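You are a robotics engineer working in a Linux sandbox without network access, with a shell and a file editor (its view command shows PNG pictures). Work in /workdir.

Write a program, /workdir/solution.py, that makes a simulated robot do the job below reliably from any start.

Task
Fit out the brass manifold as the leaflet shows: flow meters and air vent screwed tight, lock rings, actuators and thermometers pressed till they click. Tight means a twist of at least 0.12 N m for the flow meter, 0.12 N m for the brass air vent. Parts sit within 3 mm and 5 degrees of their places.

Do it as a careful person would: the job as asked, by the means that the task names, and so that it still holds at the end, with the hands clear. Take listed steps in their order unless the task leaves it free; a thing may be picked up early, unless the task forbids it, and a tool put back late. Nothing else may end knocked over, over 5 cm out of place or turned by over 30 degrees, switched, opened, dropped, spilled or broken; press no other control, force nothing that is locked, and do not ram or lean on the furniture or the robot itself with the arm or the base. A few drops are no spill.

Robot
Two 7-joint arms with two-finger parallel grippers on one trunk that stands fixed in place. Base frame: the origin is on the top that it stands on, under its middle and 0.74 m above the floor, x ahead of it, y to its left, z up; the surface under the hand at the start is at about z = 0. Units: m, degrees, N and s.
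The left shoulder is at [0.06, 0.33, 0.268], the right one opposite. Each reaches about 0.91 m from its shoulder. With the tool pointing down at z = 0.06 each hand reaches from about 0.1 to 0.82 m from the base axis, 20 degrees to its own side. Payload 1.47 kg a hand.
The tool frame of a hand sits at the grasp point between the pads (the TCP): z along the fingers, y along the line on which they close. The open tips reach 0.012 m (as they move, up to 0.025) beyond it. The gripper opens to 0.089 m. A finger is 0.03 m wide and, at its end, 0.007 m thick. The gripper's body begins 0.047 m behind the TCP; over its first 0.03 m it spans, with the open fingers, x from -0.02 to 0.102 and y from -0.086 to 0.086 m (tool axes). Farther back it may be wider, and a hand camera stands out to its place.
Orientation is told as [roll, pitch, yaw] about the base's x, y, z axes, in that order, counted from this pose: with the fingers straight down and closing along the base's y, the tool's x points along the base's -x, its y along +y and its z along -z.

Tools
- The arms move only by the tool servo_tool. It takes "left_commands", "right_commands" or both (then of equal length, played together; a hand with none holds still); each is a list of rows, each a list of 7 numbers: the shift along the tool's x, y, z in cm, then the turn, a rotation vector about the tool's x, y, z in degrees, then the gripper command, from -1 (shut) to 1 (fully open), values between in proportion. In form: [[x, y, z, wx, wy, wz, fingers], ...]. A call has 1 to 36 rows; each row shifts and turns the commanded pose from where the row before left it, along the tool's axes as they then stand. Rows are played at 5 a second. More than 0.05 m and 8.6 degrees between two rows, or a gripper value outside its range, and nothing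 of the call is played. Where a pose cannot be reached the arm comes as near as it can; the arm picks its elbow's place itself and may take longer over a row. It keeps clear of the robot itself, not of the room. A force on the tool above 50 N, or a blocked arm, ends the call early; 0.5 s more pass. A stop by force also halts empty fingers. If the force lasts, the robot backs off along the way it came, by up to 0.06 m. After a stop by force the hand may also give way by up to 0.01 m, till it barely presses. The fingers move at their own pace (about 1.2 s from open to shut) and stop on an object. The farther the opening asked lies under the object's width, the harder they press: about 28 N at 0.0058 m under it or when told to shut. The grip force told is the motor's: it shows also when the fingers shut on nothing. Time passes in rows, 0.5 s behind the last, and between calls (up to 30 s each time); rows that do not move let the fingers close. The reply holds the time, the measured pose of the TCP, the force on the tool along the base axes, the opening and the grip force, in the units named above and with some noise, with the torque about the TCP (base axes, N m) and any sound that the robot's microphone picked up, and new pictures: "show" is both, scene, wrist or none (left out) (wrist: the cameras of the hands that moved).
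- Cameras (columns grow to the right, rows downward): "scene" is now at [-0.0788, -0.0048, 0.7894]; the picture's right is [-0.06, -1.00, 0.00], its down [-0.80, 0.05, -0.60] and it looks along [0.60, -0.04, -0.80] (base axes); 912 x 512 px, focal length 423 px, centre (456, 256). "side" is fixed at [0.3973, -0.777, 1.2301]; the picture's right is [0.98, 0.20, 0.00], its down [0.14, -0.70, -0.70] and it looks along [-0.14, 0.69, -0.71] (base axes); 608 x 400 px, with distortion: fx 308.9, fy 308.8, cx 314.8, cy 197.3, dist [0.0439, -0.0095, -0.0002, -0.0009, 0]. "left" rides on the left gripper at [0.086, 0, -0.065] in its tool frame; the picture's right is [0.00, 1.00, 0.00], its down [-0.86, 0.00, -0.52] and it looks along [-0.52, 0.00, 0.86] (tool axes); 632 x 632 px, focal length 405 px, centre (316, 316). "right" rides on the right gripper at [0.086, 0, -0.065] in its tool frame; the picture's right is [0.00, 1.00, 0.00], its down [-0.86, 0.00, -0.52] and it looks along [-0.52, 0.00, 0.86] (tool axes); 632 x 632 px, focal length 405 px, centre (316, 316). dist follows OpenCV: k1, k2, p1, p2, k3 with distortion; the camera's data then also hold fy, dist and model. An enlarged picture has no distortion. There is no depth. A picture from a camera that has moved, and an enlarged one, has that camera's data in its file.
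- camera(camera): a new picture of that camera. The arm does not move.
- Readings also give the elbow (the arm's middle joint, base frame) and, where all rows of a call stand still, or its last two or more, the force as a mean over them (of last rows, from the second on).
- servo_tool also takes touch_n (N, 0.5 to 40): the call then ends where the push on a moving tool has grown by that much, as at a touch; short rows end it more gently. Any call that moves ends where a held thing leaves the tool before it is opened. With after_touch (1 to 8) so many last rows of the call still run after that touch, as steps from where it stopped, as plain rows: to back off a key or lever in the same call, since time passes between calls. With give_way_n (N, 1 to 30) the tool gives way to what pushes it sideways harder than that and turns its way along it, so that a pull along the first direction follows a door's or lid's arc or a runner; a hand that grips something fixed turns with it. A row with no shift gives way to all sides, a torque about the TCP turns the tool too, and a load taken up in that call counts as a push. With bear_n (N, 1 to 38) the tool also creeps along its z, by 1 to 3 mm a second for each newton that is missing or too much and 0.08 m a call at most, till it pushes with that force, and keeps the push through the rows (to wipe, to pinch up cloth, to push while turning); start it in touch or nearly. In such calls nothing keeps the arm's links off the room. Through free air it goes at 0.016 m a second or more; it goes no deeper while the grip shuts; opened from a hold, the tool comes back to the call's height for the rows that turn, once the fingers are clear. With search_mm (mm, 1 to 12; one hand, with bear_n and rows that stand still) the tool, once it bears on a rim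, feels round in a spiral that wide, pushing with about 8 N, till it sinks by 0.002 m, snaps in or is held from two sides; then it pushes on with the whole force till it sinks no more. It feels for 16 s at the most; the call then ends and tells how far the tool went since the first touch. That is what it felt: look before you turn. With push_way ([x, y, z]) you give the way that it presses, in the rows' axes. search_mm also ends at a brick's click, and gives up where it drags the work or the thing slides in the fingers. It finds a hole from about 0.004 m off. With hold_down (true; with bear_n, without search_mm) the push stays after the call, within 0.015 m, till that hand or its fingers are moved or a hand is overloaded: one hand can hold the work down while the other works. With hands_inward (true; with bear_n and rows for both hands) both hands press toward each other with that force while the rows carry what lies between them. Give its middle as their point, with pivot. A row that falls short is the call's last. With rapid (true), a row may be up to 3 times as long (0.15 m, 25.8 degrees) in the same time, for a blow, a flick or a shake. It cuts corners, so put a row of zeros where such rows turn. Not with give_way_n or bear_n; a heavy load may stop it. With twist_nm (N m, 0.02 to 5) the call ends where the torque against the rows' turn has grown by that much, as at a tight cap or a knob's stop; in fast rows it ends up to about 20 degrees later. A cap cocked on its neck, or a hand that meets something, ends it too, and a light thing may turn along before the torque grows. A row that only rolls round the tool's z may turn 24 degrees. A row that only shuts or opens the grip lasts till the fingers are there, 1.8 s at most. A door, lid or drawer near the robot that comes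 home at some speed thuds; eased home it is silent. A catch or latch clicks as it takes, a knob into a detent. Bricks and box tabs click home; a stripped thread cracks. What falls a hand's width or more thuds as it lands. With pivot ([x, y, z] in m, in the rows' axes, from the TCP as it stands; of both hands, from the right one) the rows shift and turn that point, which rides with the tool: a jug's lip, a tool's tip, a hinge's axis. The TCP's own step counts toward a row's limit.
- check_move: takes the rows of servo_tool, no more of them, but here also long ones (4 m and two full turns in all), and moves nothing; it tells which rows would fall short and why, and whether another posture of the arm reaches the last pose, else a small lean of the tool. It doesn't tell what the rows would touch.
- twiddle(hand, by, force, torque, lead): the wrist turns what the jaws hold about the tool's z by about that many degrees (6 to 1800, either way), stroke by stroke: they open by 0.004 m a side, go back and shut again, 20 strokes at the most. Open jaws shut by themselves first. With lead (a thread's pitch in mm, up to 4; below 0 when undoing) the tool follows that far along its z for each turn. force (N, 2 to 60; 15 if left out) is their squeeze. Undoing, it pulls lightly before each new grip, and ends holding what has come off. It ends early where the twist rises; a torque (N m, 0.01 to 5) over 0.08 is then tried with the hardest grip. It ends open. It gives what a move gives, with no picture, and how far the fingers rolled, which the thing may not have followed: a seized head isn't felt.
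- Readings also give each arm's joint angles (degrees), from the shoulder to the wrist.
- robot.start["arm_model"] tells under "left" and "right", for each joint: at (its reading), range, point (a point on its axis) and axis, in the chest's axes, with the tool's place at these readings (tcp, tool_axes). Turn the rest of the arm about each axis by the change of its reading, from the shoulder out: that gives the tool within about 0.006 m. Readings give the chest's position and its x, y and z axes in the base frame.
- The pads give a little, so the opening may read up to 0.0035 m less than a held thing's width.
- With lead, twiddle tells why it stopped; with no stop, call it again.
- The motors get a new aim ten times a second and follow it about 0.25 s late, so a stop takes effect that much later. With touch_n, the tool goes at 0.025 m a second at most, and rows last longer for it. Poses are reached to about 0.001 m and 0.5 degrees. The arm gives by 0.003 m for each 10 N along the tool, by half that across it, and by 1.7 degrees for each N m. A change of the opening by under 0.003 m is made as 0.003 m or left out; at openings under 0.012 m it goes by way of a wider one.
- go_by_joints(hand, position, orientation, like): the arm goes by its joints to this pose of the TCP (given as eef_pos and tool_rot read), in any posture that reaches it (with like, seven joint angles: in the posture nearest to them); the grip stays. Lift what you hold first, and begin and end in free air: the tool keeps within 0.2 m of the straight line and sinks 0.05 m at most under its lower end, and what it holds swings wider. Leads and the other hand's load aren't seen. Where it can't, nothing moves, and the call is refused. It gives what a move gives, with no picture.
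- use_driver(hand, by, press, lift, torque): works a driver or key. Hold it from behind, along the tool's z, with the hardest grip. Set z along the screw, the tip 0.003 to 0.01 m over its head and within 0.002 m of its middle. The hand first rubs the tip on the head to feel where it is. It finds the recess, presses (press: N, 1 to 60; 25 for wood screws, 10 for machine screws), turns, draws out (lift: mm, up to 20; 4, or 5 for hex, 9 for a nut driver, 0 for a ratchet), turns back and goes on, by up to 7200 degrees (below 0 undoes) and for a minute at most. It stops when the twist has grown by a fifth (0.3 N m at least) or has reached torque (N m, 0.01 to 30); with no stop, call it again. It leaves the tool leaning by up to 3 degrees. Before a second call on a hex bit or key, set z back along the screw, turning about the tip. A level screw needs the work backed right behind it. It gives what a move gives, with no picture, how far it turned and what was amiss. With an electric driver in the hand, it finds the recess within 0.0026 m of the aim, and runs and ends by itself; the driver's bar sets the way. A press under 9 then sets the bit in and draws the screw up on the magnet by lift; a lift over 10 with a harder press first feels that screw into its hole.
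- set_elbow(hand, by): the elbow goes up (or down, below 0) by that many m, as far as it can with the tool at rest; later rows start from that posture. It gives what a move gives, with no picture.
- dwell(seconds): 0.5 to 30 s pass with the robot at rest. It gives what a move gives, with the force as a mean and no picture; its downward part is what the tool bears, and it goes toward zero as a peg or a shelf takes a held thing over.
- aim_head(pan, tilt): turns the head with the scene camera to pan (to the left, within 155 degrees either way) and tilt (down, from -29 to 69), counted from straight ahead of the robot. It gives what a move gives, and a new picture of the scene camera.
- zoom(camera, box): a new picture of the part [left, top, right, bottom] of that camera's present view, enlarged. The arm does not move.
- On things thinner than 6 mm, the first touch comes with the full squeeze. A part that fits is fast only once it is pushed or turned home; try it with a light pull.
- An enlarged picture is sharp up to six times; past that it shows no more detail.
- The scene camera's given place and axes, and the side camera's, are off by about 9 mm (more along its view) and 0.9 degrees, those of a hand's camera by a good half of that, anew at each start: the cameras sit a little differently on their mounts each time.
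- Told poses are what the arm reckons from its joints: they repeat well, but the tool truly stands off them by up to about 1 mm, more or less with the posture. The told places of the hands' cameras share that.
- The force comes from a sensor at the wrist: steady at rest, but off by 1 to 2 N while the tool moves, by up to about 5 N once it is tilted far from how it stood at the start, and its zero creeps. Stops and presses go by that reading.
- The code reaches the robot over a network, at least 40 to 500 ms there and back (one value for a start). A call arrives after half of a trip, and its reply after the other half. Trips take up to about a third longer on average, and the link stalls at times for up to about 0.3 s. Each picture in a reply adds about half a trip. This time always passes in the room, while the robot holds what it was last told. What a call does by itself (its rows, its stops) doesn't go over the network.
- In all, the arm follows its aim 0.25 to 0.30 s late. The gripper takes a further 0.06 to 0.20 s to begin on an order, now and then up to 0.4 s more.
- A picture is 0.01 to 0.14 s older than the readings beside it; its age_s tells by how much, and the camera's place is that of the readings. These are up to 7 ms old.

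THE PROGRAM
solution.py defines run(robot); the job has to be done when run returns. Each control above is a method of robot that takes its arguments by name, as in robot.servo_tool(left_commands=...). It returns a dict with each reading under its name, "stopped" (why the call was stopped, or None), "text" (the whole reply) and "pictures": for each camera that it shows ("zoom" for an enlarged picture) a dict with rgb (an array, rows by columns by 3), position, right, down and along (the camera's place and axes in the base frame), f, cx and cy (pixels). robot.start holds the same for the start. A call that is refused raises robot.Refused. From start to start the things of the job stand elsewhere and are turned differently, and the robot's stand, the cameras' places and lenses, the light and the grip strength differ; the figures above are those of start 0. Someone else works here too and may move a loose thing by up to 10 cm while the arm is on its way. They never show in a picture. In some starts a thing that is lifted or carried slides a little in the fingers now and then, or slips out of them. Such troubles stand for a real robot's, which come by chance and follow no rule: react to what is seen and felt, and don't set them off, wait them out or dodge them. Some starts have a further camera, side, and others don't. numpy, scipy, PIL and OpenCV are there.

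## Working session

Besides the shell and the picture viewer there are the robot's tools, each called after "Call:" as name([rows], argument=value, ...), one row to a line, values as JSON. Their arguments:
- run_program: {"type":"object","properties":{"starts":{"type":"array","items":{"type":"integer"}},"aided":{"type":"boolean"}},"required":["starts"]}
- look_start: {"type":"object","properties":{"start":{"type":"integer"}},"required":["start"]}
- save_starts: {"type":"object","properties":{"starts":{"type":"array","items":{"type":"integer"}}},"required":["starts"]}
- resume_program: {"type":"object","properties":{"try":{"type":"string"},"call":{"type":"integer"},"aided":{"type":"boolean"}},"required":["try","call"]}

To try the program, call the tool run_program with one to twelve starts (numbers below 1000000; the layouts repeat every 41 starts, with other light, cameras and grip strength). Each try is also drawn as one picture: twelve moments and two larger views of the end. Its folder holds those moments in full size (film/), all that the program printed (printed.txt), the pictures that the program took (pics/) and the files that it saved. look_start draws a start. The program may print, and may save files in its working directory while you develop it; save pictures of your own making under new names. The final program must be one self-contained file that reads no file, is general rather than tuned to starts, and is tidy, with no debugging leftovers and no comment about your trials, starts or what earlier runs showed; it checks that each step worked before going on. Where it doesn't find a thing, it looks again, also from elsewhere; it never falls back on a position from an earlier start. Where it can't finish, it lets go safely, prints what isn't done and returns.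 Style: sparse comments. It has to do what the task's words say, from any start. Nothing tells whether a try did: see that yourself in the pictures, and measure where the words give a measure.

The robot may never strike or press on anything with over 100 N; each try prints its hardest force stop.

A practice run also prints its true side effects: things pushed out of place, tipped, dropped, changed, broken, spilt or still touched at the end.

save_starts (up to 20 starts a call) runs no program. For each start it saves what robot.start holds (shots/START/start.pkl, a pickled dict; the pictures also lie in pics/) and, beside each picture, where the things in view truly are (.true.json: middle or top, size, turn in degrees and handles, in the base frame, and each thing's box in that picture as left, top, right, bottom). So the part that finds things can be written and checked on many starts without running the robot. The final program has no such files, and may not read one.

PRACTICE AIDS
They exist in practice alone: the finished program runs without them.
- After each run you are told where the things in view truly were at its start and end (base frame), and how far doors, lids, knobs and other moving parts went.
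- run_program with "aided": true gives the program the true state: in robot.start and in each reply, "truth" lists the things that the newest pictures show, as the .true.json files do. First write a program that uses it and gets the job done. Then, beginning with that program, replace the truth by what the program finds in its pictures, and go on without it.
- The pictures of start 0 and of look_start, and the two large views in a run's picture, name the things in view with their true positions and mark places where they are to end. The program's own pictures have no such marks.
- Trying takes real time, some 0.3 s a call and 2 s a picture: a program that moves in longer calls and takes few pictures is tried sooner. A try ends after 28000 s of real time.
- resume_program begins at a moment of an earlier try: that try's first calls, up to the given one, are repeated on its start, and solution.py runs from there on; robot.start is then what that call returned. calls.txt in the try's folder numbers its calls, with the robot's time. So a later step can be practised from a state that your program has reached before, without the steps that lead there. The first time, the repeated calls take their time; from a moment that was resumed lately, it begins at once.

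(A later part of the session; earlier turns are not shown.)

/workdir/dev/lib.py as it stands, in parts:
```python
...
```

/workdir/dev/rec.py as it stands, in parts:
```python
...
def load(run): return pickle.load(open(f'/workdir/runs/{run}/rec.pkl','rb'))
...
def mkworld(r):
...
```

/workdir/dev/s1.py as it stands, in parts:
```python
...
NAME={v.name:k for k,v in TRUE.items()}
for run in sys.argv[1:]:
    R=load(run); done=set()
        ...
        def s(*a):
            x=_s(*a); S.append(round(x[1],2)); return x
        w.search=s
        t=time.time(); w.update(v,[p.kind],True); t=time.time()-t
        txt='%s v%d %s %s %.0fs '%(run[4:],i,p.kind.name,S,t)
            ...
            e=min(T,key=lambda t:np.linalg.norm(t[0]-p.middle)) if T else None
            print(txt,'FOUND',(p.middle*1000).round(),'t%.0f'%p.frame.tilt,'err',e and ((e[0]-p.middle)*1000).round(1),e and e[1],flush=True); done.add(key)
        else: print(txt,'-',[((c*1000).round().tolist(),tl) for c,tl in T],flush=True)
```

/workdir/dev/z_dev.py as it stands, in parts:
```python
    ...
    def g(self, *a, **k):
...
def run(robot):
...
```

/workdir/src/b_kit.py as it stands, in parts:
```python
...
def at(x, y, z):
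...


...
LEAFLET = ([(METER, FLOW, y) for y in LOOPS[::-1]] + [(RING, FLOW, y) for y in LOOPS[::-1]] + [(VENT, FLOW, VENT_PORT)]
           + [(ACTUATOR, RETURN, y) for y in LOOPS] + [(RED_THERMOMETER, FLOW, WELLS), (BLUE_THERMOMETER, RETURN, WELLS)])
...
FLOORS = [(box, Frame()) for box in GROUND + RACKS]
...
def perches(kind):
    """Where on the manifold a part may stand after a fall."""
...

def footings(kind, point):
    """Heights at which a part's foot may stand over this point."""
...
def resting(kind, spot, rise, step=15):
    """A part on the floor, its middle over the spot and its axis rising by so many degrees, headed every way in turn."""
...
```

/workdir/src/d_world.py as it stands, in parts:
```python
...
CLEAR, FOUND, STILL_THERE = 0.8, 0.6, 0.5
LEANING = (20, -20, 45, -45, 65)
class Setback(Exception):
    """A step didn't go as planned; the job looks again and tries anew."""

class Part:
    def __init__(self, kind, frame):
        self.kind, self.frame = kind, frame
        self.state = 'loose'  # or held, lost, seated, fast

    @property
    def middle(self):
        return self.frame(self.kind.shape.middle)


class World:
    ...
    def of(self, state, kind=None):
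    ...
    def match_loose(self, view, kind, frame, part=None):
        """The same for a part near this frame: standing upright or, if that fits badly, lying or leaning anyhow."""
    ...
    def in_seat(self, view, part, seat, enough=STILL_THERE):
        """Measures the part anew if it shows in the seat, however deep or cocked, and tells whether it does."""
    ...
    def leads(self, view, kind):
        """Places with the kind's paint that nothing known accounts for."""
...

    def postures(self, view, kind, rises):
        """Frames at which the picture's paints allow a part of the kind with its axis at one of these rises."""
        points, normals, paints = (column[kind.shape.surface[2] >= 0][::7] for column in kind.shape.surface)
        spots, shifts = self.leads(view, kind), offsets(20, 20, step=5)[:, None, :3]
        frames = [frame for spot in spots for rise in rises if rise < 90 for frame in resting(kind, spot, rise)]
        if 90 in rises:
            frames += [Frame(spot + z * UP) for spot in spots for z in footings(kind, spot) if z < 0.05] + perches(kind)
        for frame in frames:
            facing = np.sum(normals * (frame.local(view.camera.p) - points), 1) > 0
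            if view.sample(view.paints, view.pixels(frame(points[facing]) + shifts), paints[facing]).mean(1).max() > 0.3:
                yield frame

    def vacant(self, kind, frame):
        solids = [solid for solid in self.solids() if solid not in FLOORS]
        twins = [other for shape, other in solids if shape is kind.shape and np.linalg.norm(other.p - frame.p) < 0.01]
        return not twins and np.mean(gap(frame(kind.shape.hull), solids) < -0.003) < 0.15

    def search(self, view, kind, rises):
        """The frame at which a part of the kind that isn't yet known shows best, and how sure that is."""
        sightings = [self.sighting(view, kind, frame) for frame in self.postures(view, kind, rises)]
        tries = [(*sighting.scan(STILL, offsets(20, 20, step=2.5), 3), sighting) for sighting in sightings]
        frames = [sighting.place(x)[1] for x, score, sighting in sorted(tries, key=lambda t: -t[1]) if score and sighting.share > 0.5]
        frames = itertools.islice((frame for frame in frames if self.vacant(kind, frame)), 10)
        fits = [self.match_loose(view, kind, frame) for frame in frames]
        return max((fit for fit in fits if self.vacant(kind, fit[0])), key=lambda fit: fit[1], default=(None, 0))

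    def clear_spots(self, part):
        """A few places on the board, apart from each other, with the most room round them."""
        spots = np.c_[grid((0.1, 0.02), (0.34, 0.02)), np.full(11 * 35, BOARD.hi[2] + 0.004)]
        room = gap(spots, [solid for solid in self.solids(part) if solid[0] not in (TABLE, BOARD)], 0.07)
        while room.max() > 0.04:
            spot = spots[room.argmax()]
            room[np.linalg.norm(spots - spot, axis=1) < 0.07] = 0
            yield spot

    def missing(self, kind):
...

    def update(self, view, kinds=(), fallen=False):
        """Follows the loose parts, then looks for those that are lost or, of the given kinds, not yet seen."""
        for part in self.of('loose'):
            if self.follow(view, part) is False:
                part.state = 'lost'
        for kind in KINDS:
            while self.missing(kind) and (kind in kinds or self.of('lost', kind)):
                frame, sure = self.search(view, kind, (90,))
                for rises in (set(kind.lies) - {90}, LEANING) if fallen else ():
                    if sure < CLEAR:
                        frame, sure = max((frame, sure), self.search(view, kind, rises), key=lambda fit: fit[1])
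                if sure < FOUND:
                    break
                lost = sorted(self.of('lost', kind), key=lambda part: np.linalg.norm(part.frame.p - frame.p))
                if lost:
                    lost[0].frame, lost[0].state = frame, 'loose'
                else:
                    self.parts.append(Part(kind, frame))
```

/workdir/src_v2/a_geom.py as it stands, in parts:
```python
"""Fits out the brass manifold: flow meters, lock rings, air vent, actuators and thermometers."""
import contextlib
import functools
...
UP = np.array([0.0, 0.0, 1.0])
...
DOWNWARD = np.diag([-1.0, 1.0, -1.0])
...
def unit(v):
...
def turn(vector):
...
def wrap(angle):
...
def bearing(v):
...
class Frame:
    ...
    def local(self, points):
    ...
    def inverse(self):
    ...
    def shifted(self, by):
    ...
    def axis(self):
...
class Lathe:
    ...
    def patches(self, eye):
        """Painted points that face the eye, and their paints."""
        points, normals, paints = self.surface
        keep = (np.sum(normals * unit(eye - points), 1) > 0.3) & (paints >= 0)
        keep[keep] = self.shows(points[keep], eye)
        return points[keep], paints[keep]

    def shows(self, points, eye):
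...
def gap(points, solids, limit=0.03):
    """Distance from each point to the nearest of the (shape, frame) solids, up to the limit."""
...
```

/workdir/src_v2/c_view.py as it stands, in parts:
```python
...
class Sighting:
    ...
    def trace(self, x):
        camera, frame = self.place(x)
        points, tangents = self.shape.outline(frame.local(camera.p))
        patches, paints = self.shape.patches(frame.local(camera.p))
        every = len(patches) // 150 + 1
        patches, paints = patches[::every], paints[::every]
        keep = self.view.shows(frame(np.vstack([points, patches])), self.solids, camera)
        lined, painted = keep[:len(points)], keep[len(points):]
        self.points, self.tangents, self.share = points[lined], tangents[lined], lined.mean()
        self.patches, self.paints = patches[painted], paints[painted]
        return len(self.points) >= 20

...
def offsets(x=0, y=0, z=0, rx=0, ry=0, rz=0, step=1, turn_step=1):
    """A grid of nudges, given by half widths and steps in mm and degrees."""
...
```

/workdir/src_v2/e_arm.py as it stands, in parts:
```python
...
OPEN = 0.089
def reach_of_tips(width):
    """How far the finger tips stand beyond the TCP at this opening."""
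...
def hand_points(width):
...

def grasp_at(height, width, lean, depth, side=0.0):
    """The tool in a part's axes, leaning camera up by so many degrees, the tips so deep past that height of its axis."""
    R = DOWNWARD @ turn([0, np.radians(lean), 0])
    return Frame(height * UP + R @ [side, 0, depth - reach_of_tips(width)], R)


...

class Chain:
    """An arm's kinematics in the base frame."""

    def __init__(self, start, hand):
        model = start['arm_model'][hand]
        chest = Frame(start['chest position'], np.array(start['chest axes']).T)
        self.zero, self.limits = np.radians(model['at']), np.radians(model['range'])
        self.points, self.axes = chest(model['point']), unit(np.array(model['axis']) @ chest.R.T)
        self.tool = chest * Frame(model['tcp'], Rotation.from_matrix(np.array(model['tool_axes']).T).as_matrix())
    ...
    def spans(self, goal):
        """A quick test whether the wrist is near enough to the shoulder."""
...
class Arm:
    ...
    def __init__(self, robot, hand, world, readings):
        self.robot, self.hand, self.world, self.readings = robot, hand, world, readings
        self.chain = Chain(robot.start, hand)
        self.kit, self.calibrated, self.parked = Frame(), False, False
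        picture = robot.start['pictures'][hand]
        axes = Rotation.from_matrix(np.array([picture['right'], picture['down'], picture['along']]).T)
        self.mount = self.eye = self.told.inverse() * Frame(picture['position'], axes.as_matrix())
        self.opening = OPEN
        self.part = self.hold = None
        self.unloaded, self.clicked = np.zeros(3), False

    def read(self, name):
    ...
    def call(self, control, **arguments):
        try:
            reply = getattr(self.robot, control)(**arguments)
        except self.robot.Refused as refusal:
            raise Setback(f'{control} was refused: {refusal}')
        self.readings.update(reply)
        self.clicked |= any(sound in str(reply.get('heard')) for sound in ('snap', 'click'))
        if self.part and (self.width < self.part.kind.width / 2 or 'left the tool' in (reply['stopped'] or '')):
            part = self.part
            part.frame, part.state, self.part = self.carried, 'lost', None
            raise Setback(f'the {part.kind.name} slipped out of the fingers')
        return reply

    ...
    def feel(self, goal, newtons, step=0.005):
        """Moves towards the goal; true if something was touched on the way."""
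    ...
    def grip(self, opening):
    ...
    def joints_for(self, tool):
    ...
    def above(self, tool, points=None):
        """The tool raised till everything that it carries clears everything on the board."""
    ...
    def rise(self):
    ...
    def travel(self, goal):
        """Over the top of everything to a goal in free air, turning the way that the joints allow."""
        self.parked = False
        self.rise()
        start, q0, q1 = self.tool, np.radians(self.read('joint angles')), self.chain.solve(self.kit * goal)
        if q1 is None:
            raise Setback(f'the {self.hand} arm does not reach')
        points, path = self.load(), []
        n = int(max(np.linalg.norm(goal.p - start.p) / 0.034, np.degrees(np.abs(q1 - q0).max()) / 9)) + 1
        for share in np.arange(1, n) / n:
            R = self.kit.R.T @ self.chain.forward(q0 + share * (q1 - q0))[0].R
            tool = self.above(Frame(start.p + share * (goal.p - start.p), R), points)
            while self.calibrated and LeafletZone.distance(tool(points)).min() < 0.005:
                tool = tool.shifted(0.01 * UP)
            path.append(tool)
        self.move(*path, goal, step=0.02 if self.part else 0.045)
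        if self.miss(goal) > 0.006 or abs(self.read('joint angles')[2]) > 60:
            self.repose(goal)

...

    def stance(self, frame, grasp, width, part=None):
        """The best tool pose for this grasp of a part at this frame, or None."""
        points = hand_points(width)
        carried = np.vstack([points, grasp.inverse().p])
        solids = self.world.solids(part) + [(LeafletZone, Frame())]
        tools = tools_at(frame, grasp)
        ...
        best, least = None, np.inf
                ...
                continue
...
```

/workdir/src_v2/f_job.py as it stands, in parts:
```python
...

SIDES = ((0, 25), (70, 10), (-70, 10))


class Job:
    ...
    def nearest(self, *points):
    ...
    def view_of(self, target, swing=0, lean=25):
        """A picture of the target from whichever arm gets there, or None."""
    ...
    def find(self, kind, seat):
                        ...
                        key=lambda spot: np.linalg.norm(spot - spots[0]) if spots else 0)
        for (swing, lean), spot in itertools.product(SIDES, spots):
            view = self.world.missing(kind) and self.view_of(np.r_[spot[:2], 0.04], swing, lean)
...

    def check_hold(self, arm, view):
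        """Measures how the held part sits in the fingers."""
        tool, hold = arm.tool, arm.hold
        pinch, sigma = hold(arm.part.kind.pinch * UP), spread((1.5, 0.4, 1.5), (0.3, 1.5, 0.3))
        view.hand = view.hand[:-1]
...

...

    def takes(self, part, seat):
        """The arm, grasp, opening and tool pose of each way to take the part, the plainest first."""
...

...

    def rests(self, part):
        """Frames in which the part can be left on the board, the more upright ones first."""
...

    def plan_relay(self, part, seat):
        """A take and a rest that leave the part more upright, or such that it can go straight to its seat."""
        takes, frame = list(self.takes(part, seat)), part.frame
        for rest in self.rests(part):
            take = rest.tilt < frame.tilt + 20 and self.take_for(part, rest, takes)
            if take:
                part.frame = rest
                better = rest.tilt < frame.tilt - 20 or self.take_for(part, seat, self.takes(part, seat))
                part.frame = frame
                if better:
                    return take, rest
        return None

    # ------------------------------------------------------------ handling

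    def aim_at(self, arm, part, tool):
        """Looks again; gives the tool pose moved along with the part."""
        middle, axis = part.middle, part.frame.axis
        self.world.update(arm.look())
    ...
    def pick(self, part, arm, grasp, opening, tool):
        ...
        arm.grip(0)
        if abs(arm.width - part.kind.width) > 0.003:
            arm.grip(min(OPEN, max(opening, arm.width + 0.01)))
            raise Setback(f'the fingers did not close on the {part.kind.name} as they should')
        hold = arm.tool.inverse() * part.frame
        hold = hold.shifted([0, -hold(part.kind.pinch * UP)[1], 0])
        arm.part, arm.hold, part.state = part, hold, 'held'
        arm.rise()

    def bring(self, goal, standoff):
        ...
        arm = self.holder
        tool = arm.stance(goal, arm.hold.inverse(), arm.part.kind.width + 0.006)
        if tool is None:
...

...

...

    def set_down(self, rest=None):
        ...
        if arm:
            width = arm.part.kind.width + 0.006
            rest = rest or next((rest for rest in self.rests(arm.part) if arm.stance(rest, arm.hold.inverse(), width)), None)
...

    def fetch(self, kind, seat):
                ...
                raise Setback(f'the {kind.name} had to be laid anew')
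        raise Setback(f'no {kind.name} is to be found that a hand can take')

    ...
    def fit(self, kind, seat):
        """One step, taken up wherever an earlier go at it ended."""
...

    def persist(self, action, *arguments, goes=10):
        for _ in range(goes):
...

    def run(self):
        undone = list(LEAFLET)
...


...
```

View /workdir/v/a.png

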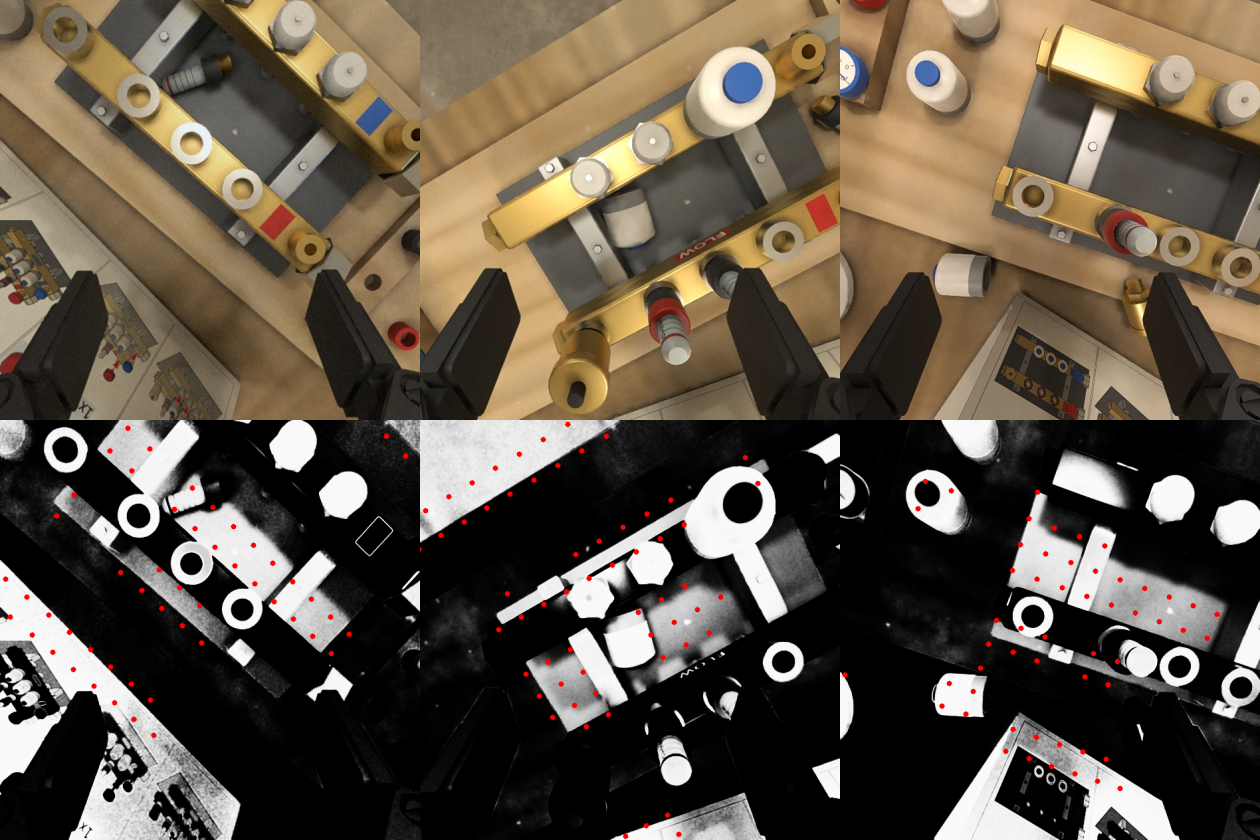

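```bash
cd /workdir && cat > dev/ed.py <<'E'
def sub(f,a,b):
    s=open(f).read(); assert s.count(a)==1,(f,a,s.count(a)); open(f,'w').write(s.replace(a,b))
def cut(f,a,b,new):
    s=open(f).read(); i=s.index(a); j=s.index(b,i) if b else len(s); open(f,'w').write(s[:i]+new+s[j:])
E
python3 - <<'E'
exec(open('dev/ed.py').read())
A,B,C,D,Ee,F=['src/'+n+'.py' for n in ('a_geom','b_kit','c_view','d_world','e_arm','f_job')]
sub(A,'import contextlib','import collections\nimport contextlib')
sub(A,'''        keep = (np.sum(normals * unit(eye - points), 1) > 0.3) & (paints >= 0)
        keep[keep] = self.shows(points[keep], eye)
        return points[keep], paints[keep]
''','''        facing = np.flatnonzero((np.sum(normals * unit(eye - points), 1) > 0.3) & (paints >= 0))
        facing = facing[::len(facing) // 150 + 1]
        facing = facing[self.shows(points[facing], eye)]
        return points[facing], paints[facing]
''')
sub(C,'''        every = len(patches) // 150 + 1
        patches, paints = patches[::every], paints[::every]
''','')
cut(D,'    def postures','    def vacant','''    def postures(self, view, kind, rises):
        """Frames to search round for a part of the kind with its axis at one of these rises."""
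        spots = self.leads(view, kind)
        frames = [frame for spot in spots for rise in rises if rise < 90 for frame in resting(kind, spot, rise)]
        if 90 in rises:
            frames += [Frame(spot + z * UP) for spot in spots for z in footings(kind, spot) if z < 0.05] + perches(kind)
        return frames

''')
sub(D,'''        """The frame at which a part of the kind that isn't yet known shows best, and how sure that is."""''','''        """The frame at which a part of the kind that isn't yet known shows best, and how sure that is, the less if fallen."""''')
sub(D,'''        fits = [self.match_loose(view, kind, frame) for frame in frames]
        return max((fit for fit in fits if self.vacant(kind, fit[0])), key=lambda fit: fit[1], default=(None, 0))
''','''        fits = [self.match_loose(view, kind, frame) for frame in frames]
        fits = [(frame, sure - 0.15 * (frame.tilt > 3)) for frame, sure in fits if self.vacant(kind, frame)]
        return max(fits, key=lambda fit: fit[1], default=(None, 0))

    def way_out(self, part):
        """The least sideways shift after which the part can be lifted straight up from under the bars."""
        path = part.frame(part.kind.shape.hull[::3]) + np.arange(0.01, 0.09, 0.01)[:, None, None] * UP
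        solids = [solid for solid in self.solids(part) if solid not in FLOORS and part.frame.p[2] < 0.07]
        shifts = sorted(offsets(24, 24, step=6)[:, :3], key=np.linalg.norm)
        return next((shift for shift in shifts if gap(path + shift, solids).min() > -0.001), shifts[0])
''')
sub(D,'def update(self, view, kinds=(), fallen=False):','def update(self, view, kinds=(), passes=1):')
sub(D,'''                frame, sure = self.search(view, kind, (90,))
                for rises in (set(kind.lies) - {90}, LEANING) if fallen else ():
                    if sure < CLEAR:
''','''                frame, sure = None, 0
                for rises in ({90}, set(kind.lies) - {90}, LEANING)[:passes]:
                    if sure < FOUND + 0.1:
''')
sub(D,'''class Part:''','''class DeadEnd(Setback):
    """A setback that more goes will hardly mend."""


class Part:''')
# arm
cut(Ee,'def grasp_at','class Chain','''class Grasp(Frame):
    """The tool in a part's axes, and the part's width between the pads."""

    def __init__(self, frame, width):
        super().__init__(frame.p, frame.R)
        self.width = width


def grasp_at(height, width, lean, depth, side=0.0, roll=0):
    """The tool leans camera up by so many degrees, its tips so deep past that height of the part's axis."""
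    R = turn([np.radians(roll), 0, 0]) @ DOWNWARD @ turn([0, np.radians(lean), 0])
    return Grasp(Frame(height * UP + R @ [side, 0, depth - reach_of_tips(width)], R), width)


def tools_at(frame, grasp):
    """The poses of the tool with this grasp of a part at this frame; on a fallen part the fingers stand about level."""
    if frame.axis[2] ** 2 > 0.97:
        spins = np.radians(np.arange(0, 360, 10))
    else:
        level = bearing(np.cross(UP, frame.axis) @ frame.R) - bearing(grasp.R[:, int(abs(grasp.R[2, 1]) < 0.7)])
        spins = level + np.radians(np.add.outer([0, 180], [0, -15, 15, -30, 30]).ravel())
    tools = [frame * Frame(R=turn(UP * spin)) * grasp for spin in spins]
    return [tool for tool in tools if tool.axis[2] < 0.1]


def pad_corners(width):
    return np.array([[x, y * (width / 2 + 0.007), reach_of_tips(width)] for x in (-0.0155, 0.0155) for y in (-1, 1)])


def grasps(kind, frame):
    """Ways to hold a part for its seat that keep the hand off the floor: a few for each lean, the plainest first."""
    band, reach, corners = np.outer(np.arange(*kind.band, 0.0005), UP), reach_of_tips(kind.width), pad_corners(kind.width)
    found = []
    for lean in np.arange(-14, 15) * 11.25:
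        options = []
        for depth, side in itertools.product((6, 3, 0, -3), range(-12, 13, 3)):
            grasp = grasp_at(kind.pinch, kind.width, lean, depth / 1000, side / 1000)
            x, _, z = grasp.local(band).T
            contact = 0.5 * np.sum((np.abs(x) < 0.014) & (z < reach - 0.0015) & (z > -0.01))
            if contact >= 4 and (abs(lean) > 80 or grasp(corners)[:, 2].min() > (0.007 if kind.screwed else 0.0015)):
                options.append((abs(lean) / 12 + (lean < 0) + (6 - depth) / 4 + abs(side) / 5 + max(0, 7 - contact) / 2, grasp))
        options = ((cost, grasp) for cost, grasp in sorted(options, key=lambda option: option[0])
                   if any(gap(tool(corners), FLOORS).min() > 0.0018 for tool in tools_at(frame, grasp)[::9 if frame.tilt < 10 else 1]))
        found += itertools.islice(options, 3)
    return [grasp for _, grasp in sorted(found, key=lambda option: option[0])]


def pinches(kind, frame):
    """Any ways to lift a part, across its axis or end to end, the steepest first."""
    shape, reach = kind.shape, reach_of_tips(OPEN)
    found = [grasp_at(shape.middle[2], shape.height, 0, 0.003, side, roll) for side in (0, -0.008, 0.008) for roll in (-90, 90)]
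    for height, lean, side in itertools.product(np.arange(0.002, shape.height, 0.006), range(-165, 181, 15), (0, -0.008, 0.008)):
        x, y, z = grasp_at(height, OPEN, lean, 0.003, side).local(shape.hull).T
        half = np.abs(y[(np.abs(x) < 0.017) & (z < reach + 0.001)]).max(initial=0)
        borne = (np.abs(x) < 0.012) & (np.abs(z - reach + 0.015) < 0.0145) & (np.abs(y) > half - 0.0006)
        if borne.sum() >= 6 and z.min() > reach - 0.05:
            found.append(grasp_at(height, 2 * half, lean, 0.003, side))
    slants = [min((tool.axis[2] for tool in tools_at(frame, grasp)), default=1) for grasp in found]
    costs = [slant + 5 * np.linalg.norm(grasp.local(shape.middle)[0]) for slant, grasp in zip(slants, found)]
    return [found[i] for i in np.argsort(costs) if slants[i] < -0.5]


''')
sub(Ee,"self.width < self.part.kind.width / 2 or","self.width < self.span / 2 or")
sub(Ee,"        self.part = self.hold = None\n","        self.part = self.hold = self.span = None\n")
sub(Ee,"step=0.02 if self.part else 0.045","step=0.03 if self.part else 0.045")
cut(Ee,'    def stance',None,'''    def stance(self, frame, grasp, opening, part=None):
        """The best tool pose for this grasp of a part at this frame, or None."""
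        points = hand_points(round(opening, 3))
        carried = np.vstack([points, grasp.inverse().p])
        leaflet = Frame([min(0, frame.p[0] + 0.11), 0, 0])
        solids = self.world.solids(part) + [(LeafletZone, leaflet)]
        tools = [tool for tool in tools_at(frame, grasp) if gap(tool(pad_corners(opening)), solids, 0.002).min() > 0.0012]
        swings = [wrap(bearing(np.cross(tool.R[:, 1], -UP)) - bearing(tool.p - self.shoulder)) / 1.6 for tool in tools]
        best, least = None, np.inf
        for cost, tool in sorted(((s * s + 4 * abs(t.R[2, 1]), t) for s, t in zip(swings, tools)), key=lambda option: option[0]):
            raised = self.above(tool, carried)
            if cost > least or not self.chain.spans(self.kit * raised):
                continue
            swept = np.vstack([tool(points), tool(points[::3]) + 0.015 * UP, tool(points[1::3]) + 0.04 * UP])
            gaps = np.array([gap(swept, [solid], 0.009).min() for solid in solids])
            cost += np.sum((1 - gaps / 0.009) ** 2) * 4
            if gaps.min() > 0.0012 and cost < least and all(self.joints_for(t) is not None for t in (tool, raised)):
                best, least = tool, cost
        return best
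''')
# job
sub(F,'SIDES = ((0, 25), (70, 10), (-70, 10))','SIDES = ((0, 25), (70, 10), (-70, 10))\nTake = collections.namedtuple(\'Take\', \'arm grasp opening tool\')')
cut(F,'        for (swing, lean), spot in itertools.product(SIDES, spots):','    def check_hold','''        for (side, passes), spot in itertools.product(zip(SIDES + ((0, 0),), (2, 2, 2, 3)), spots):
            view = self.world.missing(kind) and self.view_of(np.r_[spot[:2], 0.04], *side)
            if view:
                for part in self.world.of('lost', kind):
                    if not self.world.of('seated') and self.world.in_seat(view, part, seat, FOUND):
                        part.state = 'seated'
                self.world.update(view, [kind], passes)

''')
sub(F,"pinch, sigma = hold(arm.part.kind.pinch * UP), spread","pinch, sigma = UP * (reach_of_tips(arm.span) - 0.006), spread")
cut(F,'    def takes','    def rests','''    def takes(self, part, seat, ways=grasps):
        """Each way to take the part, the plainest first."""
        for grasp, arm in itertools.product(ways(part.kind, part.frame), self.nearest(part.middle, seat.p)):
            for opening in grasp.width + np.array([0.014, 0.008]):
                tool = arm.stance(part.frame, grasp, opening, part)
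                if tool:
                    yield Take(arm, grasp, opening, tool)
                    break

    def take_for(self, part, goal, takes):
        """The first of the takes with which the part can be brought to the goal, or None."""
        return next((take for take in takes if take.arm.stance(goal, take.grasp, take.grasp.width + 0.006, part)), None)

''')
cut(F,'    def plan_relay','    # ------------------------------------------------------------ handling','''    def plan_relay(self, part, seat):
        """A take and a rest from which the part can go straight to its seat or, failing that, is any better off."""
        takes, frame = list(self.takes(part, seat))[::2], part.frame
        cramped, second_best = not takes, None
        takes += itertools.islice(self.takes(part, seat, pinches), 8)
        for rest in self.rests(part):
            take = rest.tilt < frame.tilt + 70 and self.take_for(part, rest, takes)
            if take:
                part.frame = rest
                direct = self.take_for(part, seat, self.takes(part, seat))
                part.frame = frame
                if direct:
                    return take, rest
                if not second_best and (cramped or rest.tilt < frame.tilt - 20):
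                    second_best = take, rest
        return second_best

''')
sub(F,'''        if abs(arm.width - part.kind.width) > 0.003:
            arm.grip(min(OPEN, max(opening, arm.width + 0.01)))
''','''        if abs(arm.width - grasp.width) > 0.0035:
            part.state = 'lost'
            arm.grip(min(OPEN, max(opening, arm.width + 0.01)))
''')
sub(F,'''        hold = arm.tool.inverse() * part.frame
        hold = hold.shifted([0, -hold(part.kind.pinch * UP)[1], 0])
        arm.part, arm.hold, part.state = part, hold, 'held'
        arm.rise()
''','''        hold, way_out = arm.tool.inverse() * part.frame, self.world.way_out(part)
        arm.part, arm.hold, arm.span, part.state = part, hold.shifted([0, -hold(grasp.p)[1], 0]), grasp.width, 'held'
        if way_out.any():
            arm.feel(arm.tool.shifted(way_out + 0.004 * UP), 8)
        arm.rise()
''')
sub(F,"arm.stance(goal, arm.hold.inverse(), arm.part.kind.width + 0.006)","arm.stance(goal, arm.hold.inverse(), arm.span + 0.006)")
sub(F,"width = arm.part.kind.width + 0.006","width = arm.span + 0.006")
sub(F,"raise Setback(f'no {kind.name} is to be found that a hand can take')","raise DeadEnd(f'no {kind.name} is to be found that a hand can take')")
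cut(F,'    def persist','    def run(self)','''    def persist(self, action, *arguments, goes=12):
        while goes > 0:
            try:
                action(*arguments)
                return True
            except Setback as setback:
                print(f'Setback: {setback}.')
                goes -= 6 if isinstance(setback, DeadEnd) else 1
            for arm in self.arms:
                with contextlib.suppress(Setback):
                    arm.rise()
        return False

''')
E
cat > dev/p3.py <<'E'
# plan recovery for the recorded drops
exec(open('/workdir/dev/rec.py').read())
class Rb: pass
rb=Rb(); rb.start=pickle.load(open('/workdir/shots/0/start.pkl','rb'))
def gd(k,g): return 'w%.0f %s'%(g.width*1000,'ends' if abs(g.R[2,1])>.7 else 'lean %.0f'%np.degrees(np.arctan2(g.R[2,0],-g.R[2,2])))
CASES=pickle.load(open('/tmp/cases.pkl','rb'))
for n,(name,kit,parts,i) in enumerate(CASES):
    if sys.argv[1:] and n%2!=int(sys.argv[1]) or sys.argv[2:] and str(n) not in sys.argv[2:]: continue
    j=Job(rb)
    for a in j.arms: a.kit=Frame(*kit)
    j.world=mkworld(dict(wood=0,parts=parts))
    for a in j.arms: a.world=j.world
    part=j.world.parts[i]; k=part.kind
    done=len(j.world.of('fast',k)); _,x,y=[s for s in LEAFLET if s[0] is k][done]; seat=at(x,y,1000*k.rest)
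    head='%2d %s %-10s %s t%.0f head %4.0f'%(n,name,k.name[:10],(part.middle*1000).round(),part.frame.tilt,np.degrees(bearing(part.frame.axis)))
    t=time.time(); r=j.take_for(part,seat,j.takes(part,seat)); wo=j.world.way_out(part)[:2]*1000
    if r: print(head,'DIRECT',r.arm.hand,gd(k,r.grasp),wo,'%.0fs'%(time.time()-t),flush=True); continue
    r=j.plan_relay(part,seat)
    if r: print(head,'RELAY',r[0].arm.hand,gd(k,r[0].grasp),'tool t%.0f'%r[0].tool.tilt,wo,'to t%.0f'%r[1].tilt,(r[1].p*1000).round(),'%.0fs'%(time.time()-t),flush=True)
    else: print(head,'NONE takes',len(list(j.takes(part,seat))),len(list(j.takes(part,seat,pinches))),'%.0fs'%(time.time()-t),flush=True)
E
python3 - <<'E'
s=open('dev/s1.py').read()
s=s.replace("for run in sys.argv[1:]:","CASES=[]\nfor run in sys.argv[2:]:").replace("w.update(v,[p.kind],True)","w.update(v,[p.kind],3)").replace("round(x[1],2)","round(float(x[1]),2)")
s=s.replace("done.add(key)\n","done.add(key)\n            if e and np.linalg.norm(e[0]-p.middle)<0.01: CASES.append((run[9:],r['kit'],[(q.kind.name,q.state,(q.frame.p,q.frame.R)) for q in w.parts],w.parts.index(p)))\n")
s=s.replace("flush=True)\nXX","")+"        done.add(key)\npickle.dump(CASES,open(sys.argv[1],'wb'))\n"
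open('dev/s1.py','w').write(s)
E
export OMP_NUM_THREADS=1; (timeout 570 python3 dev/s1.py /tmp/ca.pkl 012_start0 012_start22 > /tmp/s1a.txt 2>&1 & timeout 570 python3 dev/s1.py /tmp/cb.pkl 012_start10 012_start32 > /tmp/s1b.txt 2>&1; wait); cat /tmp/s1a.txt /tmp/s1b.txt | cut -c6-130
```

```text
0 v14 flow meter [0.4, 0.75] 22s  FOUND [ 3. 48. 28.] t96 err [ 0.5 -0.1  0.4] 97
0 v23 flow meter [0.37, 0.85] 24s  FOUND [  10. -126.   29.] t98 err [ 0.3 -0.3 -0.3] 97
0 v27 lock ring [0.28, 0.92] 2s  FOUND [  18. -195.   25.] t90 err [-0.6  0.4  1.1] 90
0 v37 air vent [0.37, 1.16] 7s  FOUND [-158.  -58.   18.] t85 err [-0.  -0.4 -0.5] 87
0 v41 actuator [0.93, 0.51, 0.85] 23s  FOUND [ 22. 190.  34.] t89 err [-0.7 -0.1 -0.5] 91
0 v50 actuator [0.27, 0.86] 25s  FOUND [ 39. 191.  33.] t89 err [-0.7  0.7 -0.7] 91
0 v60 actuator [1.16] 2s  FOUND [ 55.  50. 123.] t0 err [-0.   0.4 -0.5] 0
0 v66 red thermometer [1.06] 1s  FOUND [ 70. 316.  36.] t0 err [-0.3 -0.  -0.5] 0
0 v75 blue thermometer [0.32, 0.75] 5s  FOUND [  6. 117.  29.] t48 err [ 0.1  0.1 -0.6] 48
22 v14 flow meter [1.03] 2s  FOUND [-53.  27. 124.] t0 err [ 0.3 -0.1  0.3] 0
22 v28 flow meter [0.58, 0.99, 0.58, 0.3, 0.86] 131s  FOUND [ 21. -51.  47.] t42 err [-0.4 -1.  -1.3] 42
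22 v37 lock ring [1.07] 1s  FOUND [-55. -81.  97.] t0 err [-0.9 -0.5 -0.6] 0
22 v58 air vent [0.76] 1s  FOUND [ -92. -230.   46.] t0 err [-1.1 -0.5  0.3] 0
10 v14 flow meter [0.49, 0.73] 17s  FOUND [ -58. -202.   32.] t75 err [ 0.6 -0.5  0.2] 71
10 v25 flow meter [0.49, 0.71] 17s  FOUND [ -58. -202.   32.] t76 err [0.7 0.1 0.2] 72
10 v29 flow meter [0.34, 0.95] 29s  FOUND [  16. -177.   24.] t95 err [ 1.1 -0.3  0.8] 97
10 v39 flow meter [0.42, 0.86] 19s  FOUND [ -13. -185.   24.] t95 err [0.7 0.1 0.6] 97
10 v43 lock ring [0.93] 0s  FOUND [ -52. -228.   33.] t0 err [ 1.1 -0.   0.3] 0
10 v52 lock ring [0.59, 0.47, 0.87] 5s  FOUND [  79. -263.   26.] t34 err [ 1.1  0.7 -0.1] 141
10 v57 air vent [0.25, 0.76] 4s  FOUND [ -91. -269.   34.] t101 err [ 0.4 -0.1 -0.7] 100
10 v69 actuator [0.26, 0.75] 21s  FOUND [ 6. 46. 37.] t88 err [ 0.7  0.3 -0.3] 91
10 v78 actuator [0.31, 0.42, 0.61] 107s  FOUND [ 57. 148.  44.] t149 err [ 356.4 -189.  -762.7] 91
10 v86 red thermometer [0.17, 0.71] 3s  FOUND [ 54. 252.  25.] t48 err [-0.5 -0.6 -0.2] 48
10 v95 blue thermometer [0.16, 0.69, 0.45] 9s  FOUND [ -8. 134.  33.] t177 err [-0.5 -1.1 -0.9] 180
32 v15 flow meter [0.41, 1.02] 19s  FOUND [ -37. -164.   24.] t90 err [-0.2  0.1  0.9] 91
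32 v24 flow meter [0.26, 1.06] 23s  FOUND [  19. -186.   30.] t80 err [ 0.6 -1.1 -1. ] 80
32 v29 lock ring [0.97] 1s  FOUND [ -47. -296.   19.] t0 err [ 0.2  0.3 -0.2] 180
32 v39 air vent [0.43, 0.86] 5s  FOUND [-134.  -27.   30.] t88 err [-0.1 -0.1 -0. ] 88
32 v43 actuator [0.26, 0.8] 18s  FOUND [-165.  164.   21.] t90 err [0.2 1.1 0.3] 91
32 v52 actuator [0.33, 0.4, 0.49] 112s  - [([567.0, 820.0, -719.0], 91)]
32 v59 red thermometer [1.04] 1s  FOUND [ 71. 316.  36.] t0 err [-0.2  0.5  0.4] 0
32 v68 blue thermometer [1.08] 1s  FOUND [-10. 316.  36.] t0 err [-0.2  0.2  0.4] 0
```

```bash
cd /workdir && python3 - <<'E'
exec(open('dev/ed.py').read())
sub('src/d_world.py','''        fits = [(frame, sure - 0.15 * (frame.tilt > 3)) for frame, sure in fits if self.vacant(kind, frame)]''','''        doubt = 0.25 if rises is LEANING else 0.15
        fits = [(frame, sure - doubt * (frame.tilt > 3)) for frame, sure in fits if self.vacant(kind, frame)]''')
import pickle
pickle.dump(pickle.load(open('/tmp/ca.pkl','rb'))+pickle.load(open('/tmp/cb.pkl','rb')),open('/tmp/cases.pkl','wb'))
E
cp /tmp/cases.pkl dev/cases.pkl; export OMP_NUM_THREADS=1; (timeout 570 python3 dev/p3.py 0 > /tmp/p3a.txt 2>&1 & timeout 570 python3 dev/p3.py 1 > /tmp/p3b.txt 2>&1; wait); sort -n /tmp/p3a.txt /tmp/p3b.txt | cut -c1-160
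```

```text
 0 0 flow meter [ 3. 48. 28.] t96 head  149 NONE takes 0 0 13s
 1 0 flow meter [  10. -126.   29.] t98 head -177 NONE takes 0 0 24s
 2 0 lock ring  [  18. -195.   25.] t90 head -130 NONE takes 0 0 5s
 3 0 air vent   [-158.  -58.   18.] t85 head   88 DIRECT left w38 lean 90 [0. 0.] 1s
 4 0 actuator   [ 22. 190.  34.] t89 head  171 RELAY left w54 ends tool t179 [0. 0.] to t90 [-127. -340.   33.] 3s
 5 0 actuator   [ 39. 191.  33.] t89 head  178 DIRECT right w43 lean 56 [0. 0.] 1s
 6 0 actuator   [ 55.  50. 123.] t0 head   35 DIRECT left w43 lean 0 [0. 0.] 0s
 7 0 red thermo [ 70. 316.  36.] t0 head  163 DIRECT left w41 lean 0 [0. 0.] 0s
 8 0 blue therm [  6. 117.  29.] t48 head -153 NONE takes 0 0 9s
 9 22 flow meter [-53.  27. 124.] t0 head  -47 DIRECT left w26 lean 0 [0. 0.] 0s
10 22 flow meter [ 21. -51.  47.] t42 head  -99 NONE takes 0 0 11s
11 22 lock ring  [-55. -81.  97.] t0 head  -44 DIRECT right w27 lean 0 [0. 0.] 0s
12 22 air vent   [ -92. -230.   46.] t0 head  151 DIRECT right w38 lean 11 [0. 0.] 0s
13 10 flow meter [ -58. -202.   32.] t75 head -102 DIRECT left w26 lean 79 [0. 0.] 1s
14 10 flow meter [ -58. -202.   32.] t76 head -102 DIRECT left w26 lean 68 [0. 0.] 1s
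15 10 flow meter [  16. -177.   24.] t95 head -139 RELAY right w26 lean 90 tool t175 [  0. -12.] to t93 [-135. -340.   26.] 6s
16 10 flow meter [ -13. -185.   24.] t95 head -148 RELAY right w25 lean 105 tool t162 [0. 0.] to t93 [-124.  296.   26.] 6s
17 10 lock ring  [ -52. -228.   33.] t0 head  -30 DIRECT right w27 lean 0 [0. 0.] 0s
18 10 lock ring  [  79. -263.   26.] t34 head  -93 DIRECT right w27 lean 0 [0. 0.] 0s
19 10 air vent   [ -91. -269.   34.] t101 head  -87 DIRECT right w38 lean 56 [0. 0.] 0s
20 10 actuator   [ 6. 46. 37.] t88 head  168 NONE takes 0 0 9s
21 10 red thermo [ 54. 252.  25.] t48 head   89 DIRECT left w41 lean 0 [0. 0.] 0s
22 10 blue therm [ -8. 134.  33.] t177 head -118 RELAY left w8 lean 165 tool t162 [0. 0.] to t90 [-100.  336.   32.] 36s
23 32 flow meter [ -37. -164.   24.] t90 head  147 RELAY left w25 lean 105 tool t159 [  0. -24.] to t93 [-124. -364.   26.] 17s
24 32 flow meter [  19. -186.   30.] t80 head -125 DIRECT left w26 lean 68 [ 0. -6.] 1s
25 32 lock ring  [ -47. -296.   19.] t0 head  -68 DIRECT left w27 lean 0 [0. 0.] 0s
26 32 air vent   [-134.  -27.   30.] t88 head -141 RELAY left w35 lean -75 tool t167 [0. 0.] to t88 [-131. -340.   29.] 14s
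27 32 actuator   [-165.  164.   21.] t90 head  105 RELAY right w43 lean 90 tool t180 [0. 0.] to t90 [-127. -340.   33.] 8s
28 32 red thermo [ 71. 316.  36.] t0 head  -80 DIRECT left w41 lean 0 [0. 0.] 0s
29 32 blue therm [-10. 316.  36.] t0 head  -98 DIRECT left w41 lean 0 [0. 0.] 0s
```

```bash
cd /workdir && cat > dev/p4.py <<'E'
exec(open('/workdir/dev/p3.py').read().split('for n,(name')[0])
def nm(s):
    sh,f=s
    return ('box%s'%(np.r_[sh.lo,sh.hi]*1000).round().astype(int).tolist()) if isinstance(sh,Box) else 'lathe%s'%(f.p*1000).round().astype(int).tolist()
for n in map(int,sys.argv[1:]):
    name,kit,parts,i=CASES[n]; w=mkworld(dict(wood=0,parts=parts)); part=w.parts[i]; S=w.solids(part); out=[]
    G=pinches(part.kind,part.frame)
    for g in G:
        pts=hand_points(round(g.width+0.006,3))
        for t in tools_at(part.frame,g):
            if t.axis[2]>-0.5 or gap(t(pad_corners(g.width+.006)),S,0.002).min()<-0.003: continue
            d=gap(t(pts),S,0.01); out.append((d.min(),g,t,pts[d.argmin()]))
    out.sort(key=lambda o:-o[0]); print(n,len(G),len(out))
    for d,g,t,p in out[:3]:
        s=min(S,key=lambda s:gap(t(p[None]),[s]).min())
        print('   %.1f'%(d*1000),gd(part.kind,g),'t%.0f'%t.tilt,(t.p*1000).round(),'hand pt',(p*1000).round(),nm(s))
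E
OMP_NUM_THREADS=1 python3 dev/p4.py 0 1 2 8 10 20
```

```text
0 428 706
   -2.4 w25 lean 105 t163 [ 3. 41. 51.] hand pt [-22.  45. -47.] lathe[55, 50, 108]
   -2.7 w25 lean -75 t159 [14. 42. 50.] hand pt [-22.  45. -47.] box[-72, -135, 55, -38, 145, 89]
   -2.8 w25 lean 90 t174 [ 6. 46. 50.] hand pt [ 73.  26. -47.] lathe[-55, 116, 101]
1 428 1216
   1.8 w25 lean -75 t153 [  12. -132.   51.] hand pt [-16.  23.  25.] box[-95, -155, 0, 95, 155, 16]
   0.8 w25 lean -75 t153 [  18. -132.   52.] hand pt [16. 16.  2.] box[35, -162, 52, 75, -135, 92]
   0.5 w25 lean -75 t153 [   6. -133.   51.] hand pt [-22.   5. -55.] box[-75, -162, 52, -35, -135, 92]
2 102 212
   -1.4 w27 lean -75 t165 [  23. -189.   48.] hand pt [-16.  24.  24.] box[-110, -250, 0, 110, -210, 26]
   -1.4 w27 lean 75 t165 [  23. -189.   48.] hand pt [ 16. -24.  24.] box[-110, -250, 0, 110, -210, 26]
   -1.4 w27 lean 105 t165 [  20. -193.   48.] hand pt [  0. -24.  24.] box[-110, -250, 0, 110, -210, 26]
8 234 114
   -4.1 w41 lean 75 t143 [ -8. 120.  60.] hand pt [ -5. -31.  23.] box[-90, 74, 16, 90, 96, 55]
   -4.1 w41 lean -75 t143 [ -8. 120.  60.] hand pt [ 5. 31. 23.] box[-90, 74, 16, 90, 96, 55]
   -4.4 w41 lean 75 t143 [ -2. 124.  56.] hand pt [  5. -27.  23.] box[-90, 74, 16, 90, 96, 55]
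10 345 1158
   -1.5 w16 lean -45 t159 [  8. -65.  91.] hand pt [-9. 26. 17.] box[38, -135, 55, 72, 145, 89]
   -1.5 w16 lean 45 t159 [  8. -65.  91.] hand pt [  9. -26.  17.] box[38, -135, 55, 72, 145, 89]
   -1.6 w16 lean 60 t151 [ 10. -75.  93.] hand pt [ -3. -26.  17.] box[38, -135, 55, 72, 145, 89]
20 404 705
   -5.0 w43 lean 90 t165 [20. 38. 57.] hand pt [ 83.   5. -47.] lathe[-55, 50, 90]
   -5.2 w43 lean 105 t146 [-9. 38. 57.] hand pt [ 62.  36. -47.] lathe[-55, 50, 90]
   -5.5 w43 lean -75 t160 [20. 37. 58.] hand pt [ -42.   31. -100.] lathe[-55, 0, 90]
```

```bash
cd /workdir && python3 - <<'E'
exec(open('dev/ed.py').read())
A,B,C,D,Ee,F=['src/'+n+'.py' for n in ('a_geom','b_kit','c_view','d_world','e_arm','f_job')]
cut(Ee,'def tools_at','def pad_corners','''def tools_at(frame, grasp):
    """The poses of the tool with this grasp of a part at this frame, from above or from the side."""
    level = bearing(np.cross(UP, frame.axis) @ frame.R) - bearing(grasp.R[:, int(abs(grasp.R[2, 1]) < 0.7)])
    tools = [frame * Frame(R=turn(UP * (level + spin))) * grasp for spin in np.radians(np.arange(0, 360, 10))]
    return [tool for tool in tools if tool.axis[2] < 0.1]


''')
sub(Ee,"for tool in tools_at(frame, grasp)[::9 if frame.tilt < 10 else 1]))","for tool in tools_at(frame, grasp)[::9 if frame.tilt < 10 else 1]))")
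cut(Ee,'def pinches','class Chain','''def pinches(kind, frame):
    """Any ways to lift a part, end to end or across its axis, the steepest first."""
    shape, reach, sides = kind.shape, reach_of_tips(OPEN), (0, -0.008, 0.008)
    found = [grasp_at(shape.middle[2], shape.height, 0, 0.002, side, roll) for side in sides for roll in (-90, 90)]
    for height, lean, side in itertools.product(np.arange(0.002, shape.height, 0.006), range(-165, 181, 15), sides):
        x, y, z = grasp_at(height, OPEN, lean, 0.001, side).local(shape.hull).T
        half = np.abs(y[(np.abs(x) < 0.017) & (z < reach + 0.001)]).max(initial=0)
        borne = (np.abs(x) < 0.013) & (np.abs(z - reach + 0.015) < 0.0145) & (np.abs(y) > half - 0.0002)
        if borne.sum() >= 4 and z.min() > reach - 0.05:
            found.append(grasp_at(height, 2 * half, lean, 0.001, side))
    slants = [min((tool.axis[2] for tool in tools_at(frame, grasp)), default=1) for grasp in found]
    costs = [slant + 5 * abs(grasp.local(shape.middle)[0]) for slant, grasp in zip(slants, found)]
    return [found[i] for i in np.argsort(costs) if slants[i] < -0.5]


''')
sub(F,"for opening in grasp.width + np.array([0.014, 0.008]):","for opening in grasp.width + np.array([0.014, 0.008] if ways is grasps else [0.01, 0.005]):")
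E
export OMP_NUM_THREADS=1; (timeout 570 python3 dev/p3.py 0 > /tmp/p3a.txt 2>&1 & timeout 570 python3 dev/p3.py 1 > /tmp/p3b.txt 2>&1; wait); sort -n /tmp/p3a.txt /tmp/p3b.txt | grep -v " t0 " | cut -c1-160
```

```text
 0 0 flow meter [ 3. 48. 28.] t96 head  149 NONE takes 0 0 42s
 1 0 flow meter [  10. -126.   29.] t98 head -177 RELAY left w25 lean -90 tool t159 [-12.   0.] to t93 [-124.  296.   26.] 41s
 2 0 lock ring  [  18. -195.   25.] t90 head -130 NONE takes 0 0 14s
 3 0 air vent   [-158.  -58.   18.] t85 head   88 DIRECT right w38 lean 56 [0. 0.] 2s
 4 0 actuator   [ 22. 190.  34.] t89 head  171 RELAY left w54 ends tool t179 [0. 0.] to t90 [-127. -340.   33.] 8s
 5 0 actuator   [ 39. 191.  33.] t89 head  178 DIRECT right w43 lean 56 [0. 0.] 1s
 8 0 blue therm [  6. 117.  29.] t48 head -153 NONE takes 0 0 24s
10 22 flow meter [ 21. -51.  47.] t42 head  -99 NONE takes 0 0 53s
13 10 flow meter [ -58. -202.   32.] t75 head -102 DIRECT left w26 lean 68 [0. 0.] 2s
14 10 flow meter [ -58. -202.   32.] t76 head -102 DIRECT left w26 lean 68 [0. 0.] 1s
15 10 flow meter [  16. -177.   24.] t95 head -139 RELAY right w25 lean 90 tool t169 [  0. -12.] to t93 [-135.  320.   26.] 12s
16 10 flow meter [ -13. -185.   24.] t95 head -148 RELAY right w25 lean 105 tool t158 [0. 0.] to t93 [-124.  296.   26.] 13s
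18 10 lock ring  [  79. -263.   26.] t34 head  -93 DIRECT right w27 lean 0 [0. 0.] 0s
19 10 air vent   [ -91. -269.   34.] t101 head  -87 DIRECT right w38 lean -34 [0. 0.] 1s
20 10 actuator   [ 6. 46. 37.] t88 head  168 NONE takes 0 0 25s
21 10 red thermo [ 54. 252.  25.] t48 head   89 DIRECT left w41 lean 0 [0. 0.] 0s
22 10 blue therm [ -8. 134.  33.] t177 head -118 RELAY left w8 lean 165 tool t162 [0. 0.] to t90 [-100.  336.   32.] 41s
23 32 flow meter [ -37. -164.   24.] t90 head  147 RELAY left w25 lean -90 tool t180 [  0. -24.] to t93 [-124. -364.   26.] 34s
24 32 flow meter [  19. -186.   30.] t80 head -125 DIRECT left w26 lean 68 [ 0. -6.] 2s
26 32 air vent   [-134.  -27.   30.] t88 head -141 DIRECT left w38 lean -68 [0. 0.] 2s
27 32 actuator   [-165.  164.   21.] t90 head  105 RELAY right w43 lean 90 tool t180 [0. 0.] to t90 [-127. -340.   33.] 12s
```

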